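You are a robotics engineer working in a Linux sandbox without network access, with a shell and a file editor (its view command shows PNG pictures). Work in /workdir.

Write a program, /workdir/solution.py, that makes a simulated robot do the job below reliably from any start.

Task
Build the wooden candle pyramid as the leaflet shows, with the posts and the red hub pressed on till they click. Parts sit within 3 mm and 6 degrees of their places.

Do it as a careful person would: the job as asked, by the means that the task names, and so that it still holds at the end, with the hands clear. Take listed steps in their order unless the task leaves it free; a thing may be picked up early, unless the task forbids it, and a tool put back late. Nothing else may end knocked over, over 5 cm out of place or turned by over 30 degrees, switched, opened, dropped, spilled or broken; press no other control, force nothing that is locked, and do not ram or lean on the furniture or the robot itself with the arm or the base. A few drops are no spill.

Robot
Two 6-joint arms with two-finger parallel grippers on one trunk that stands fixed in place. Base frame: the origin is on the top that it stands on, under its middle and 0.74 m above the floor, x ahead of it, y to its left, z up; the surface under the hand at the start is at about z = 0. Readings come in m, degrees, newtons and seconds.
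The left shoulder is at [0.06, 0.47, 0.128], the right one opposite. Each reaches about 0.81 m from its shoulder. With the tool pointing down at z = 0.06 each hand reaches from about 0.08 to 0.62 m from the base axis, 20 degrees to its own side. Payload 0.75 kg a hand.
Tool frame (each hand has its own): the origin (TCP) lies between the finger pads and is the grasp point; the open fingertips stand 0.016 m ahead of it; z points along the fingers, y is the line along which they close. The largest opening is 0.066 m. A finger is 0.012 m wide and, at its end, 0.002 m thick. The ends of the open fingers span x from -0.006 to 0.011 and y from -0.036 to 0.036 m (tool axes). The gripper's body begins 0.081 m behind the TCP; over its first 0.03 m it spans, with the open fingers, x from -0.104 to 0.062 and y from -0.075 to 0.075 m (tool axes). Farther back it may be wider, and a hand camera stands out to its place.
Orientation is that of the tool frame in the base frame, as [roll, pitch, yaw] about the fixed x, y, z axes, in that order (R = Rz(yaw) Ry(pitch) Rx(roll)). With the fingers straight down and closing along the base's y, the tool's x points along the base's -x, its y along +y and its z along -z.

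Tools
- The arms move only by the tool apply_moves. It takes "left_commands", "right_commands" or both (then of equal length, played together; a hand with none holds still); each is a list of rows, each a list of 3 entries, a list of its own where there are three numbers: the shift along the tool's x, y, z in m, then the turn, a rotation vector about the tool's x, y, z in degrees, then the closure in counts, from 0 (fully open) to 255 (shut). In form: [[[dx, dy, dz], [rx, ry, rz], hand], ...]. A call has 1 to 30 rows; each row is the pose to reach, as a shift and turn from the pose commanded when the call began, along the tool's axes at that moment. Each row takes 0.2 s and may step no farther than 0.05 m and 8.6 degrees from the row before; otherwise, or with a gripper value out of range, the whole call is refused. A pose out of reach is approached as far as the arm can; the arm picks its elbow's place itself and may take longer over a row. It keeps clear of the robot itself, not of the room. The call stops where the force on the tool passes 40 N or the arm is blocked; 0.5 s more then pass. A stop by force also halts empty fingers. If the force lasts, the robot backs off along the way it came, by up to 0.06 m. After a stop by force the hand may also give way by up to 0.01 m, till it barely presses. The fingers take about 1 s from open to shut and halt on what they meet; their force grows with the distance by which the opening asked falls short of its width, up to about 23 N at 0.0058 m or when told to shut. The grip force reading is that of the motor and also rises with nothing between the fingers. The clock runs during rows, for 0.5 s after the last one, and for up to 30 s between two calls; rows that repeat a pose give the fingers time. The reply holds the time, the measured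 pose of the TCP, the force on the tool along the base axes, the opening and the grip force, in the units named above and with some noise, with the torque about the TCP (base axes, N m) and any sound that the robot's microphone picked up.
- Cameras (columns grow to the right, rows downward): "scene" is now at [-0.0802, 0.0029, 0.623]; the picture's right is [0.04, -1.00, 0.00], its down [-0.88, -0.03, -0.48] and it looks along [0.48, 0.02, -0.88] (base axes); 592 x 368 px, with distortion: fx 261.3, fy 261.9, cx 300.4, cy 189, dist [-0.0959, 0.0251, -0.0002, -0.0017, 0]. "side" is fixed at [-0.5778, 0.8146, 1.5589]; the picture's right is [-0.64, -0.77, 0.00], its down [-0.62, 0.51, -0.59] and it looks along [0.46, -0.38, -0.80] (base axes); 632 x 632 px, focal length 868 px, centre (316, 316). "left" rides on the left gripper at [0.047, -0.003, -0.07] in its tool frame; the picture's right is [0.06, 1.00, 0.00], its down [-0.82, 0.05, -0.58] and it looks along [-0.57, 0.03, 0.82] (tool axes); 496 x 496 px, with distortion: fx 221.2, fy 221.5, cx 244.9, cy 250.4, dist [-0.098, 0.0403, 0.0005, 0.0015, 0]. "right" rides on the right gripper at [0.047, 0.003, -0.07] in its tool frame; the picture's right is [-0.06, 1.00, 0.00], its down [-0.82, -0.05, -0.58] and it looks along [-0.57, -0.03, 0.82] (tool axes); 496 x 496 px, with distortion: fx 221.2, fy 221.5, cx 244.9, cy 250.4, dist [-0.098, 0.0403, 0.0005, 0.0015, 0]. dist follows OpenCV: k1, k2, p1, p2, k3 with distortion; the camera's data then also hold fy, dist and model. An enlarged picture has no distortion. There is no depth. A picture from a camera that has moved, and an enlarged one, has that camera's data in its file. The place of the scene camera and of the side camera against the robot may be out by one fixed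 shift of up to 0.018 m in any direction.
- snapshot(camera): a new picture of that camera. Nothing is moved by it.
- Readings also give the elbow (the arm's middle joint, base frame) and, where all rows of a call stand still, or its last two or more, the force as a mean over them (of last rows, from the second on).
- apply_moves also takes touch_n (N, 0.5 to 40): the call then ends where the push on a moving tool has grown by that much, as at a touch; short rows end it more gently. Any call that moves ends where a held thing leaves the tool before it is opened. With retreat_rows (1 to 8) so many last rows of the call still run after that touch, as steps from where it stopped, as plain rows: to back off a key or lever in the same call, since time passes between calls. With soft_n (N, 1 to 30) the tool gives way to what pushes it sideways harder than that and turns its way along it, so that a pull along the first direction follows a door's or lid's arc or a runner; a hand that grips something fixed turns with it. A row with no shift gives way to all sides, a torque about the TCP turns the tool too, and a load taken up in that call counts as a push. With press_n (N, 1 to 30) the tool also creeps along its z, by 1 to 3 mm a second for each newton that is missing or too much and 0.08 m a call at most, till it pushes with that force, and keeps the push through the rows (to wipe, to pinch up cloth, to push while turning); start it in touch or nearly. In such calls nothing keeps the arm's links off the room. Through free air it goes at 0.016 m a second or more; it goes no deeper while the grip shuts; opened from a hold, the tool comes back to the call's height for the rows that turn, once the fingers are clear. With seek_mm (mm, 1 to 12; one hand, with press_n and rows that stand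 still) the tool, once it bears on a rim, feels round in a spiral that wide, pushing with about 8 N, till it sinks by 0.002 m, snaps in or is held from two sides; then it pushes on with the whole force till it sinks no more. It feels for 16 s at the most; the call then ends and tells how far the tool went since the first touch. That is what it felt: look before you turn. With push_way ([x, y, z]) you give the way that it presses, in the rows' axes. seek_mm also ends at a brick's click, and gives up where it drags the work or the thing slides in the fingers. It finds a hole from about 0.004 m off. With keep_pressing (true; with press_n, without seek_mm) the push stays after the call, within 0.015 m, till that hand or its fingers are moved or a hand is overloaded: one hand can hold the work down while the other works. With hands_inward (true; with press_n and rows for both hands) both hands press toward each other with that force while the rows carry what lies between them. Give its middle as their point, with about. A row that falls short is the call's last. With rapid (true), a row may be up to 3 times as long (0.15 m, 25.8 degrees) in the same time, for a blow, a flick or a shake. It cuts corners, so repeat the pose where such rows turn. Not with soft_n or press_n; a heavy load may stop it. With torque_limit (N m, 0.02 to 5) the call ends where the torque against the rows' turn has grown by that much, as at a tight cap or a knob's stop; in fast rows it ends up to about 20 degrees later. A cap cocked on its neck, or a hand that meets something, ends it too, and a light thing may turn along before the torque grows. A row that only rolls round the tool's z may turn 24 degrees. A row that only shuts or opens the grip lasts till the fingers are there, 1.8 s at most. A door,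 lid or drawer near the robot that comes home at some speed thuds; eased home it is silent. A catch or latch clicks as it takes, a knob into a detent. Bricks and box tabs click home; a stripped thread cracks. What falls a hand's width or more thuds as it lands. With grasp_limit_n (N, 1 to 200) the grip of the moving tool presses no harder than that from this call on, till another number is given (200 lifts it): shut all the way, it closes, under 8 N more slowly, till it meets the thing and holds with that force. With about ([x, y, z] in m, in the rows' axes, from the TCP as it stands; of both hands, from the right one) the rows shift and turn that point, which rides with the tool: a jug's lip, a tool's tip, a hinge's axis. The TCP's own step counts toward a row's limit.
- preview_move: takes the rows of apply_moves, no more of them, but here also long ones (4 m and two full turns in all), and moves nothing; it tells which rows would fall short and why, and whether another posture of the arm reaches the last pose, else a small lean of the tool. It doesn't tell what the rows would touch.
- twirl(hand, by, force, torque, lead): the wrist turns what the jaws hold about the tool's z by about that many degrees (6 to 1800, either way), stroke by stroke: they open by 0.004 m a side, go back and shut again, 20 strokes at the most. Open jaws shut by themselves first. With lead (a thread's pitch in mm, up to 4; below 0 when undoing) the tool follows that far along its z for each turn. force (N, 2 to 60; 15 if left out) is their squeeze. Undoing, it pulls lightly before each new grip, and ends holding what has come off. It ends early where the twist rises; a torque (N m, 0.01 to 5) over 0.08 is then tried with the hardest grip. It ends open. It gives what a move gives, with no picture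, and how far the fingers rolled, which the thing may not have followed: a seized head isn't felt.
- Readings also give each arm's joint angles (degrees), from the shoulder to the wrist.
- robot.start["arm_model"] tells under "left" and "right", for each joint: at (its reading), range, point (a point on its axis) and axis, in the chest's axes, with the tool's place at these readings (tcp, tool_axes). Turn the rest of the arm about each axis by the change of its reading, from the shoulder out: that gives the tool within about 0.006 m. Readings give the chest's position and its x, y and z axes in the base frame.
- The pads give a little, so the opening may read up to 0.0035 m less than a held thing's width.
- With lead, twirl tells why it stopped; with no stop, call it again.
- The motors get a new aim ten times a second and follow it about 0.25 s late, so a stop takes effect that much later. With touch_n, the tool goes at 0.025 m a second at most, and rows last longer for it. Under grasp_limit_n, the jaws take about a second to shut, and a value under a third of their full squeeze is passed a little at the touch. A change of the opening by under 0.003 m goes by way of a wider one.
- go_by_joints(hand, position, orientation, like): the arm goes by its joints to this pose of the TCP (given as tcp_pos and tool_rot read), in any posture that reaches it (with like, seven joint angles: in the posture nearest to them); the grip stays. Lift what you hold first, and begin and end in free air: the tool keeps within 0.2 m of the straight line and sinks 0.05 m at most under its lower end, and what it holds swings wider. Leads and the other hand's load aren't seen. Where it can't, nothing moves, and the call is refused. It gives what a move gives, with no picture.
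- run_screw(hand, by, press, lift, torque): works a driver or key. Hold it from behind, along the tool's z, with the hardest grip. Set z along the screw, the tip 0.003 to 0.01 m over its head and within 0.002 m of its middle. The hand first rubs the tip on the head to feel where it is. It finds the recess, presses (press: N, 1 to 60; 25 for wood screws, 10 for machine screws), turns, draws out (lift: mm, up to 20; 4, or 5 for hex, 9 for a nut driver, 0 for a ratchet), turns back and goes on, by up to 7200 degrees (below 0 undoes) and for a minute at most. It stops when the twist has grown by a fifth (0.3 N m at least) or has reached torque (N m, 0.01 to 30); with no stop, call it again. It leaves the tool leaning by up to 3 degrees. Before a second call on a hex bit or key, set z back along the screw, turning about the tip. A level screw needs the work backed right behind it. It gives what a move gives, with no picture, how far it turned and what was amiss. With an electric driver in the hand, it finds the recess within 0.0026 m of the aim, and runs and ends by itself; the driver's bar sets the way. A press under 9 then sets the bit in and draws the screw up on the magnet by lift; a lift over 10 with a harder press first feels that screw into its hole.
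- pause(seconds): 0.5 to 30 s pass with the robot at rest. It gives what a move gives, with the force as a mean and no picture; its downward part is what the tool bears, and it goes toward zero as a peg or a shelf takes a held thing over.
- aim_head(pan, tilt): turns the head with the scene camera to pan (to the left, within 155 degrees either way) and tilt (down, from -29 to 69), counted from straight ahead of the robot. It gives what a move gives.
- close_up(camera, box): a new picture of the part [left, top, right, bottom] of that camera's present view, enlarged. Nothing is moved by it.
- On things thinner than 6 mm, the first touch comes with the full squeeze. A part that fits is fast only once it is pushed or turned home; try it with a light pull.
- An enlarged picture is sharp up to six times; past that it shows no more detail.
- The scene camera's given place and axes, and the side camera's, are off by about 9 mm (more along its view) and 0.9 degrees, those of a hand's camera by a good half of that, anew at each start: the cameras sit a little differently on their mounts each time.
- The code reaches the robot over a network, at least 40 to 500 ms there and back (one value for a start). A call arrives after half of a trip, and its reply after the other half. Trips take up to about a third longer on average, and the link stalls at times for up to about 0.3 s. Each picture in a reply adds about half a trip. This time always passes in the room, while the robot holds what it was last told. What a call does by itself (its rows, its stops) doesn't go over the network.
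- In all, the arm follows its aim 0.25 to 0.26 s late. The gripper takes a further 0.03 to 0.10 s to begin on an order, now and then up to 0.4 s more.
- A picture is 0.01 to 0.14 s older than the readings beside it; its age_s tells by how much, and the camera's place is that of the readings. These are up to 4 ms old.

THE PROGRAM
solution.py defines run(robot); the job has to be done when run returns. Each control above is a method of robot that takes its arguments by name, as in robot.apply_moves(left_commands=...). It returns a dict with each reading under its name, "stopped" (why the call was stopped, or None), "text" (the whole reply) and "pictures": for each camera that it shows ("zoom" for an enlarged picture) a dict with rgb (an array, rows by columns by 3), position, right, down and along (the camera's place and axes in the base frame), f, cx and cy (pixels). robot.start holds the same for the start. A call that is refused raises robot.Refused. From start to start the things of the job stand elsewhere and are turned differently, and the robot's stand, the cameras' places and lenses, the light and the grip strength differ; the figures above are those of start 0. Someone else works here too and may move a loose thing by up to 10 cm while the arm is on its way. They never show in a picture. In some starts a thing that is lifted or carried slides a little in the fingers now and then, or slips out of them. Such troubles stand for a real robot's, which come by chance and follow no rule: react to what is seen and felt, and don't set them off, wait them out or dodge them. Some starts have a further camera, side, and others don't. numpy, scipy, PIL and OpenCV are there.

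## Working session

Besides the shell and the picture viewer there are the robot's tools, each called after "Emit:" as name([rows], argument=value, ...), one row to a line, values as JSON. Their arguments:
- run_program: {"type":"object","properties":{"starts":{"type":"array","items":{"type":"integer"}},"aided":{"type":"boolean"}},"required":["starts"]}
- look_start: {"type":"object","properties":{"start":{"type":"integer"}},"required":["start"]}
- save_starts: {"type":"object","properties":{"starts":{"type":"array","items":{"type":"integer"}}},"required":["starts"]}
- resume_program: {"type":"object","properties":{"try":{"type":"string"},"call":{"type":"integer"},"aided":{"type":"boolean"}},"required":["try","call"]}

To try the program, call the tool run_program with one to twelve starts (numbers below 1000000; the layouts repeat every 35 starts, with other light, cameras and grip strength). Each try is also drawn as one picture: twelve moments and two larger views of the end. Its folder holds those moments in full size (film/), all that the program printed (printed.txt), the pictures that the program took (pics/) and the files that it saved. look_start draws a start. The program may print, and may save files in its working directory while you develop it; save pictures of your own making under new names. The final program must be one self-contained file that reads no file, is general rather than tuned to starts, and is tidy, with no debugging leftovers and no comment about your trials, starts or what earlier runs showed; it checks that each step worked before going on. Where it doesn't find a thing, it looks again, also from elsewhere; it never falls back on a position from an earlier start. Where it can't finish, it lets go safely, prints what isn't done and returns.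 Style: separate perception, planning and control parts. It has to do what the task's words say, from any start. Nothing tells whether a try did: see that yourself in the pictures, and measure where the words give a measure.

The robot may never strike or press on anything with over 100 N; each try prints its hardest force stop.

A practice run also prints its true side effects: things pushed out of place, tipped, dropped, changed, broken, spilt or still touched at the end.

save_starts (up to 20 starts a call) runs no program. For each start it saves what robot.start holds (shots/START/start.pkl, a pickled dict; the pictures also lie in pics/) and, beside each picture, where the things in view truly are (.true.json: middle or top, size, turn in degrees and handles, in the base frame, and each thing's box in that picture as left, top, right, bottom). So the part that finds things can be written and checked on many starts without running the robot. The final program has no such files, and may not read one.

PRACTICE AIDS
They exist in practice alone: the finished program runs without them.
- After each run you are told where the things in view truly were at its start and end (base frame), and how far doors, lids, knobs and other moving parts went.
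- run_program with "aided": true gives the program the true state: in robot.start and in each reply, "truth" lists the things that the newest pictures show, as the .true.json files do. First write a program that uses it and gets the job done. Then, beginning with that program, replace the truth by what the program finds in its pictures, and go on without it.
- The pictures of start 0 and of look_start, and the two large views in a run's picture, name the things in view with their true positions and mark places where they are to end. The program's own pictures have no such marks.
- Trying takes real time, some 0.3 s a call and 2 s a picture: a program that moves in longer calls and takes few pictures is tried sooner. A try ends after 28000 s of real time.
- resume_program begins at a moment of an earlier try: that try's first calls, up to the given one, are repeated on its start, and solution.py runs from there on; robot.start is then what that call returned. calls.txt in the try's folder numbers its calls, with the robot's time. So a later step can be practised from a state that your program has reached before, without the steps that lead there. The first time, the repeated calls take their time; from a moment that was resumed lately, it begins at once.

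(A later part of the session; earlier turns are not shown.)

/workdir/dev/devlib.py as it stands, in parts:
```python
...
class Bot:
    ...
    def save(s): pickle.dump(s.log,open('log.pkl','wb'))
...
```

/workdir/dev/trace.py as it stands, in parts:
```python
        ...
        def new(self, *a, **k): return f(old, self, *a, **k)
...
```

```bash
cd /workdir && cat src/o_job.py src/n_skills.py
```

```text
# ======================================================================================
# The job
# ======================================================================================

class Job:
    """Works through the leaflet, always from what is known now, and looks again after every setback."""

    MOST_MOVES, MOST_SETBACKS, MOST_STALLS, TILT = 160, 40, 5, 63

    def __init__(self, robot):
        self.rig = Rig(robot)
        self.scene = Scene(self.rig)
        self.eyes, self.planner = Eyes(self.rig, self.scene), Planner(self.scene)
        self.survey = Survey(self.rig, self.scene, self.eyes)
        self.worker = Worker(self.rig, self.scene, self.eyes, self.survey, self.planner)
        self.hands = list(self.rig.hands.values())
        self.move, self.intent, self.sought = None, None, set()
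        self.setbacks, self.fumbles, self.stalls, self.upset, self.done = 0, 0, 0, False, False

    # ---- Knowing where everything is

    def prepare(self):
        """Clears the view, finds everything, and brings the hands' cameras and the head's into agreement."""
        for hand in self.hands:
            hand.travel([hand.parking])
        self.rig.call('aim_head', pan=0, tilt=self.TILT)
        self.survey.map_table(self.survey.overview(self.rig.head))
        self.find_lost()
        base = self.scene.one(BASE)
        if not self.scene.known(base):
            raise Setback('the base is nowhere to be seen')
        for hand in self.hands:
            self.eyes.find_mount(hand)
            for turn in (45, 0, -45):
                tool = self.planner.outlook(hand, base.world()[:3, 3], turn)
                if tool is not None:
                    self.worker.go(hand, tool, 25)
                    self.eyes.gauge(hand.camera, base)
            self.worker.park(hand)
        self.survey.map_table(self.survey.overview(self.rig.head))

    def find_lost(self):
        """Looks with the head: into the seats, straight ahead, and if need be to both sides."""
        self.survey.search_seats(self.rig.head)
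        if not self.survey.sweep(self.rig.head, self.survey.overview(self.rig.head)):
            for pan in (35, -35):
                self.rig.call('aim_head', pan=pan, tilt=self.TILT)
                if self.survey.sweep(self.rig.head, self.survey.overview(self.rig.head)):
                    break
            self.rig.call('aim_head', pan=0, tilt=self.TILT)
        self.sought = set(self.scene.lost())

    def look_about(self, kind):
        """Looks with the hands till a part of this kind is found: where it was, behind the pyramid, and all over."""
        low, high = self.scene.table
        points = [part.world()[:3, 3] for part in self.scene.loose(kind)]
        for part in self.scene.loose(kind):
            self.scene.forget(part)
        points += [base.world()[:3, 3] + X * 60 for base in self.scene.all(BASE)]
        points += list(low + (high - low) * grid((0.65, 0.3), (0.2, 0.5, 0.8), [0]))
        for hand in sorted(self.hands, key=lambda hand: norm(hand.kinematics.shoulder - points[0])):
            for point in points:
                wanted = self.scene.free(kind) and not self.scene.loose(kind)
                tool = self.planner.outlook(hand, point, 0) if wanted else None
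                if tool is not None:
                    self.worker.go(hand, tool, 25)
                    self.survey.search_seats(hand.camera)
                    self.survey.search(hand.camera, self.survey.overview(hand.camera))
            self.worker.park(hand)

    def take_stock(self, kind, thorough):
        """Checks that all is where it was, and looks for what is not."""
        doubts = self.survey.doubts() + (self.scene.loose(kind) if thorough else [])
        if doubts or thorough or set(self.scene.lost()) - self.sought:
            self.worker.park(*self.hands)
            self.survey.recheck(doubts)
            if self.scene.lost():
                self.find_lost()
        self.sought &= set(self.scene.lost())
        if not self.scene.all(BASE):
            self.stall('the base is nowhere to be seen')

    # ---- Building

    def kind_due(self):
        return (self.scene.free() or self.scene.seats[::-1])[0].kind

    def stall(self, reason):
        self.stalls += 1
        raise Setback(reason)

    def take_next(self):
        if not self.scene.free():
            self.worker.park(*self.hands)
        self.take_stock(self.kind_due(), self.stalls > 0)
        if self.scene.free() and (self.stalls == 2 or not self.scene.loose(self.kind_due())):
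            self.look_about(self.kind_due())
        self.done, kind = not self.scene.free(), self.kind_due()
        if self.done:
            return
        self.planner.leeway = 1.5 * self.stalls
        self.move = move = self.planner.next_move(kind)
        if move is None:
            self.stall(f'no {kind.name} can be brought to its place')
        self.worker.park(*(hand for hand in self.hands if hand is not move.hand))
        self.fumbles, self.stalls, self.intent = 0, 0, (move.hand, move.part.world() @ move.hold)
        if move.part.parent is None:
            self.worker.pick(move)
        else:
            self.worker.crank(move)

    def put_load(self, hand):
        if self.fumbles == 2 or not self.scene.all(BASE):
            self.take_stock(hand.load.kind, True)
        fitting = hand.load.kind is self.kind_due() and not self.move.grip.spare and self.fumbles < 4
        place = self.planner.seat_for(hand) if fitting else None
        if place:
            self.intent = (hand, place[1] @ inverse(hand.load.frame))
            self.worker.fit(hand, *place)
        else:
            self.put_aside(hand)

    def put_aside(self, hand):
        spot = self.planner.spot_for(hand, None if self.fumbles else self.move.spot)
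        if spot is None:
            self.stall(f'there is no place to put the {hand.load.kind.name}')
        self.intent = (hand, spot @ inverse(hand.load.frame))
        self.worker.set_down(hand, spot)

    def advance(self):
        loaded = [hand for hand in self.hands if hand.load]
        if loaded:
            self.put_load(loaded[0])
        else:
            self.take_next()

    def retire(self):
        """Leaves both hands empty and clear."""
        for hand in self.hands:
            if hand.load:
                self.put_aside(hand)
        self.worker.park(*self.hands)

    def attempt(self, action):
        """Runs the action, after backing off from the last setback; tells whether it went as planned.

        A picture from which nothing can be worked out counts as a setback too."""
        self.intent = None
        try:
            for hand in self.hands if self.upset else ():
                self.worker.back_off(hand)
            self.upset = False
            action()
        except (Setback, ValueError) as setback:
            print(f'Setback: {setback}')
            self.setbacks, self.fumbles, self.upset = self.setbacks + 1, self.fumbles + 1, True
            if self.intent:
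                self.planner.taboos[self.intent[0]].append(self.intent[1])
        return not self.upset

    def run(self):
        if any(self.attempt(self.prepare) for _ in range(3)):
            for _ in range(self.MOST_MOVES):
                if self.done or self.setbacks >= self.MOST_SETBACKS or self.stalls >= self.MOST_STALLS:
                    break
                self.attempt(self.advance)
        clear = any(self.attempt(self.retire) for _ in range(5))
        missing = collections.Counter(seat.kind.name for seat in self.scene.seats if not (seat.part and seat.holds(seat.part)))
        undone = [f'fitting {count} x {name}' for name, count in missing.items()] + ['clearing the hands'] * (not clear)
        print('Not done: ' + ', '.join(undone) if undone else 'The pyramid is built.')


def run(robot):
    Job(robot).run()


# ======================================================================================
# Control: the skills. Each checks its outcome and raises a Setback if it is not as planned.
# ======================================================================================

class Worker:
    # Doubts about a part in the hand, as shifts and turns of the tool.
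    GRASPED, CARRIED, SLID = (1.2, 1, 1.2, 2, 3, 2), (0.3, 0.1, 0.3, 0.2, 0.6, 0.2), (3, 1, 3, 3, 7, 3)
    BUMPED, LET_GO = (0.8, 0.3, 0.8, 1, 3.5, 1), (1.5, 1.5, 3, 3, 3, 3)
    SIDEWAYS_JOINTS = np.array([1, 0, 0, 1, 0, 1], bool)
    # How deep a part is past a rim once it has entered, in mm, and the force that tells that it bears on one, in N.
    ENTERED, BEARING = 3.3, 5

    def __init__(self, rig, scene, eyes, survey, planner):
        self.rig, self.scene, self.eyes, self.survey, self.planner = rig, scene, eyes, survey, planner
        self.aims = collections.defaultdict(Aim)

    # ---- Getting about

    def travel(self, hand, joints, margin=14):
        route = self.planner.roadway(hand).route(hand.joints(), joints, margin)
        if route is None:
            raise Setback(f'the {hand.name} arm has no free way')
        hand.travel(route)
        if hand.load:
            hand.load.loosen(self.CARRIED, np.eye(4))

    def go(self, hand, tool, margin=14):
        self.travel(hand, hand.kinematics.solve(tool, False), margin)

    def park(self, *hands):
        for hand in hands:
            if np.abs(hand.joints() - hand.parking).max() > 8:
                self.travel(hand, hand.parking)

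    def back_off(self, hand):
        """After a setback: finds out whether the load is still there, and draws back into free air."""
        if hand.load:
            hand.relax()
            if hand.gap < 3:
                self.scene.forget(hand.load)
                hand.load = None
            elif seat := self.scene.seat_of(hand.load):
                self.leave(hand, seat)
        for way in [Z] * 3 if hand.load else [-hand.world()[:3, 2]] * 2:
            if self.planner.roadway(hand).room(hand.joints()) < 8:
                with contextlib.suppress(Setback):
                    hand.glide(moved(hand.world(), 25 * way), 8)

    # ---- Taking a part

    def reach_for(self, move):
        """Brings the open fingers round the part, looking at it twice on the way."""
        hand, part = move.hand, move.part
        planned = part.world() @ move.hold
        hand.set_gap(min(move.grip.gap, hand.opening))
        self.go(hand, planned @ shift(z=-STAND_OFF))
        hand.set_gap(move.grip.gap)
        if not self.eyes.look(hand.camera, part):
            self.scene.forget(part)
            self.survey.search(hand.camera, self.survey.overview(hand.camera))
            raise Setback(f'the {part.kind.name} is not where it was')
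        tool = part.world() @ move.hold
        if self.planner.space(hand, move.grip.gap, part, leeway=2).room_along(tool, -STAND_OFF * tool[:3, 2]) < 0:
            raise Setback(f'there is no room to take the {part.kind.name} this way')
        if norm(difference(planned, tool)) > 8:
            self.go(hand, tool @ shift(z=-STAND_OFF))
        hand.approach(tool @ shift(z=-18), 14 * tool[:3, 2])
        self.eyes.look(hand.camera, part)
        goal = (part.world() @ move.hold)[:3, 3]
        for _ in range(2):
            if norm(goal - hand.world()[:3, 3]) > 2.5:
                hand.stroke(goal - hand.world()[:3, 3])
        if norm(goal - hand.world()[:3, 3]) > 6:
            self.withdraw(hand)
            raise Setback(f'the fingers did not get round the {part.kind.name}')

    def pick(self, move):
        hand, part = move.hand, move.part
        self.reach_for(move)
        hand.grasp()
        if hand.gap < 3:
            self.scene.forget(part)
            hand.set_gap(move.grip.gap)
            raise Setback(f'the fingers missed the {part.kind.name}')
        hand.load = part.put(hand, inverse(hand.world()) @ part.world(), self.GRASPED, np.eye(4))
        part.slack = (self.SLID, np.eye(4))
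        hand.glide(moved(hand.world(), Z * LIFT), 8)
        self.check_load(hand, self.eyes.frame(hand.camera, [part]), squarings(part.kind, move.hold))

    def check_load(self, hand, view, changes=(np.eye(4),)):
        part = hand.load
        further = [change @ slide for change in changes for slide in slides(part.frame @ change)]
        if hand.gap < 3 or not self.eyes.measure(hand.camera, view, part, changes, further):
            raise Setback(f'the {part.kind.name} is not in the hand as it should be')

    # ---- Fitting it

    def watch(self, hand, seat, afresh=False):
        """Measures the load and what it is to go onto in one picture; afresh, if that may have been disturbed."""
        base = self.scene.one(BASE)
        if afresh:
            base.loosen((0.5, 0.5, 0, 0, 0, 0.3))
            self.scene.right_rotor()
        view = self.eyes.frame(hand.camera, [hand.load, seat.parent])
        self.check_load(hand, view)
        if seat.kind is HUB:
            self.eyes.measure(hand.camera, view, base)
        measure = self.eyes.measure_turning if afresh and seat.parent is not base else self.eyes.measure
        if not measure(hand.camera, view, seat.parent) and not (afresh and self.eyes.is_hidden(hand.camera, view, seat.parent)):
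            raise Setback(f'the {seat.parent.kind.name} is not where it was')

    def watch_from_aside(self, hand, seat):
        shaft = self.scene.all(TURNTABLE) if seat.kind is CROSSBAR else []
        self.eyes.glance(self.rig.head, [seat.parent, hand.load, *shaft])

    def goal(self, hand, seat, offset):
        """The load's frame at this offset from its seat. Over the shaft, the crossbar goes by the shaft's tip."""
        if seat.kind is CROSSBAR and offset[2] > rim_height(CROSSBAR):
            offset = offset + (carry(self.scene.one(TURNTABLE).world(), Z * SHAFT_TOP) - seat.world()[:3, 3]) * (1, 1, 0)
        return moved(seat.nearest(hand.load.world()), offset)

    def miss(self, hand, seat, offset=0 * Z):
        """How the load lies against its goal: shifts and turns, along and across the arm and up."""
        part, goal, axes = hand.load.world(), self.goal(hand, seat, offset), rot(Z * hand.arm.joints[0])
        return np.r_[(part[:3, 3] - goal[:3, 3]) @ axes, rotvec(part @ inverse(goal)) @ axes]

    def line_up(self, hand, seat, offset, run_up):
        """Approaches the place just over the seat again and again, till the load is in line."""
        keep = False
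        for attempt, slack in enumerate([*np.linspace(0.5, 1.2, 15), 2]):
            tool = self.goal(hand, seat, offset) @ inverse(hand.load.frame)
            if hand.motor_joints(moved(tool, run_up * Z))[2] < STRETCHED:
                raise Setback(f'the seat is out of reach as the {seat.kind.name} is held')
            hand.approach(tool, -run_up * Z, keep)
            if attempt == 0:
                self.watch(hand, seat)
                self.watch_from_aside(hand, seat)
            along, across, up, roll, pitch, yaw = np.abs(self.miss(hand, seat, offset))
            sideways = across < slack and roll < 1.5 and yaw < (0.6 * slack if seat.kind is CROSSBAR else 1.5)
            if sideways and along < 1.2 * slack and pitch < 1.5 and up < 3:
                return
            keep = self.SIDEWAYS_JOINTS & sideways
        if max(along, across) > 3 or up > 6:
            raise Setback(f'the {seat.kind.name} does not come in line')

    def sink(self, hand, seat, rim, depth):
        """Lowers the load by this much past the rim, and further if it stays high in free air. Gives how far it got."""
        hand.stroke(-Z * (self.miss(hand, seat)[2] - rim + depth))
        reached = rim - self.miss(hand, seat)[2]
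        if reached < self.ENTERED and hand.read('ft_force')[2] < self.BEARING:
            hand.stroke(-Z * min(depth - reached, 3.5))
        return rim - self.miss(hand, seat)[2]

    def goes_in(self, hand, seat, rim):
        """Tries the load past the rim. The crossbar would wedge if pushed far onto one post only, so its ends are checked."""
        if seat.kind is not CROSSBAR or rim > HANDLING[CROSSBAR].rim:
            return self.sink(hand, seat, rim, 6) > self.ENTERED
        if self.sink(hand, seat, rim, 4) < 2:
            return False
        hand.load.loosen(self.BUMPED, shift(z=FINGER_TIP / 2))
        self.watch(hand, seat)
        holes = carry(inverse(seat.world()) @ hand.load.world(), np.outer((-1, 1), X * POST_SPAN))
        return holes[:, 2].max() < rim - 1.8

    def enter(self, hand, seat, rim, run_up=14):
        """Brings the load past the rim. Where it bears on the rim, it looks again and tries a little to the side."""
        held, aim = hand.load.frame, self.aims[hand, seat.kind]
        arm, sight = rot(Z * hand.arm.joints[0]), rot(Z * bearing(hand.camera.world()[:3, 2]))
        over = np.c_[arm @ X, sight @ X, seat.world()[:3, 0]] @ HANDLING[seat.kind].lead + Z * (rim + 4.5)
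        aim.renew()
        for _ in range(8):
            self.line_up(hand, seat, over + sight @ (*aim.best(), 0), run_up)
            place = (sight.T @ arm @ self.miss(hand, seat, over)[:3])[:2]
            entered = self.goes_in(hand, seat, rim)
            aim.learn(place, entered)
            if entered:
                return
            hand.glide(moved(hand.world(), Z * run_up), 5)
            hand.load.loosen(self.BUMPED, shift(z=FINGER_TIP / 2))
            self.watch(hand, seat, True)
            if norm(difference(held, hand.load.frame)[3:]) > 10:
                raise Setback(f'the {seat.kind.name} has turned in the fingers')
        raise Setback(f'the {seat.kind.name} would not go in')

    def press_home(self, hand, seat):
        clicks = self.rig.clicks
        try:
            hand.stroke(-Z * (self.miss(hand, seat)[2] + 2))
            for _ in range(10 if HANDLING[seat.kind].clicks else 3):
                if self.rig.clicks > clicks or not HANDLING[seat.kind].clicks and self.miss(hand, seat)[2] < 1:
                    break
                hand.stroke(-3 * Z)
        finally:
            seat.clicked = self.rig.clicks > clicks

    def fit(self, hand, seat, frame):
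        kind, height = seat.kind, rim_height(seat.kind)
        planned = frame @ inverse(hand.load.frame)
        self.go(hand, moved(planned, Z * (height + 27)))
        self.watch(hand, seat, True)
        self.survey.search_seats(hand.camera)
        if seat.part:
            raise Setback(f'there is a {kind.name} in that seat already')
        if norm(difference(planned, seat.nearest(frame) @ inverse(hand.load.frame))) > 15:
            raise Setback(f'the {kind.name} or its seat has shifted')
        if kind is CROSSBAR:
            self.enter(hand, seat, height)
            hand.glide(moved(seat.nearest(frame), Z * 28) @ inverse(hand.load.frame), 6)
        self.enter(hand, seat, HANDLING[kind].rim, 10 if kind is CROSSBAR else 14)
        self.press_home(hand, seat)
        if not seat.clicked:
            self.watch(hand, seat)
        if not seat.clicked and not seat.holds(hand.load):
            raise Setback(f'the {kind.name} did not go home')
        self.leave(hand, seat)

    def set_down(self, hand, frame):
        """Puts the load on the table. If it is let go leaning, it has to be found again."""
        part = hand.load
        self.go(hand, moved(frame, Z * LIFT) @ inverse(part.frame))
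        self.eyes.look(hand.camera, part)
        hand.approach(moved(frame, Z * 10) @ inverse(part.frame), -14 * Z)
        hand.stroke(-Z * (part.kind.lowest(part.world()) + 2.5), 4)
        if part.kind.leans(frame).min() < 3:
            return self.leave(hand)
        self.let_go(hand)
        self.scene.forget(part)
        return self.withdraw(hand)

    # ---- Letting go

    def let_go(self, hand, seat=None):
        part, gap = hand.load, self.planner.held_grip(hand, seat is not None).gap
        hand.relax()
        part.put(None, seat.nearest(part.world()) if seat else part.world(), self.LET_GO)
        self.scene.settle(part, self.LET_GO)
        hand.load = None
        hand.set_gap(gap)

    def withdraw(self, hand):
        hand.glide(hand.world() @ shift(z=-STAND_OFF), 10)

    def leave(self, hand, seat=None):
        """Opens the fingers, draws back and looks whether the part has stayed."""
        part = hand.load
        self.let_go(hand, seat)
        if part.kind is VANE and self.scene.rides(part):
            self.swing(hand, part)
        self.look_back(hand, part)

    def crank(self, move):
        self.reach_for(move)
        self.swing(move.hand, move.part)
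        self.look_back(move.hand, move.part)

    def swing(self, hand, part):
        """With the open fingers round a part on the rotor, brings the next free seat round."""
        tools = self.planner.swing(hand, moved(hand.world(), Z), part.kind)[1]
        if tools:
            before = hand.world()
            hand.move([hand.motor_joints(tool) for tool in tools], 0.15)
            self.scene.one(TURNTABLE).change(spin(rotvec(hand.world() @ inverse(before))[2]))

    def look_back(self, hand, part):
        self.withdraw(hand)
        if not self.eyes.look(hand.camera, part):
            self.scene.forget(part)
            raise Setback(f'the {part.kind.name} did not stay where it was put')
        self.scene.settle(part, (0.5, 0.5, 0.5, 1, 1, 1))
```

```bash
cd /workdir && python - <<'E'
from PIL import Image
ims=[Image.open(f'runs/042_start7001/film/{n}.png') for n in ('07_559s','08_690s','10_1005s','11_1159s')]
print(ims[0].size)
w,h=ims[0].size
out=Image.new('RGB',(1200,1200))
for i,im in enumerate(ims):
    c=im.crop((int(w*.47),int(h*.2),int(w*.73),int(h*.2+w*.26))).resize((600,600),Image.LANCZOS)
    out.paste(c,((i%2)*600,(i//2)*600))
out.save('pics/v.png')
E
```

```text
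(640, 400)
```

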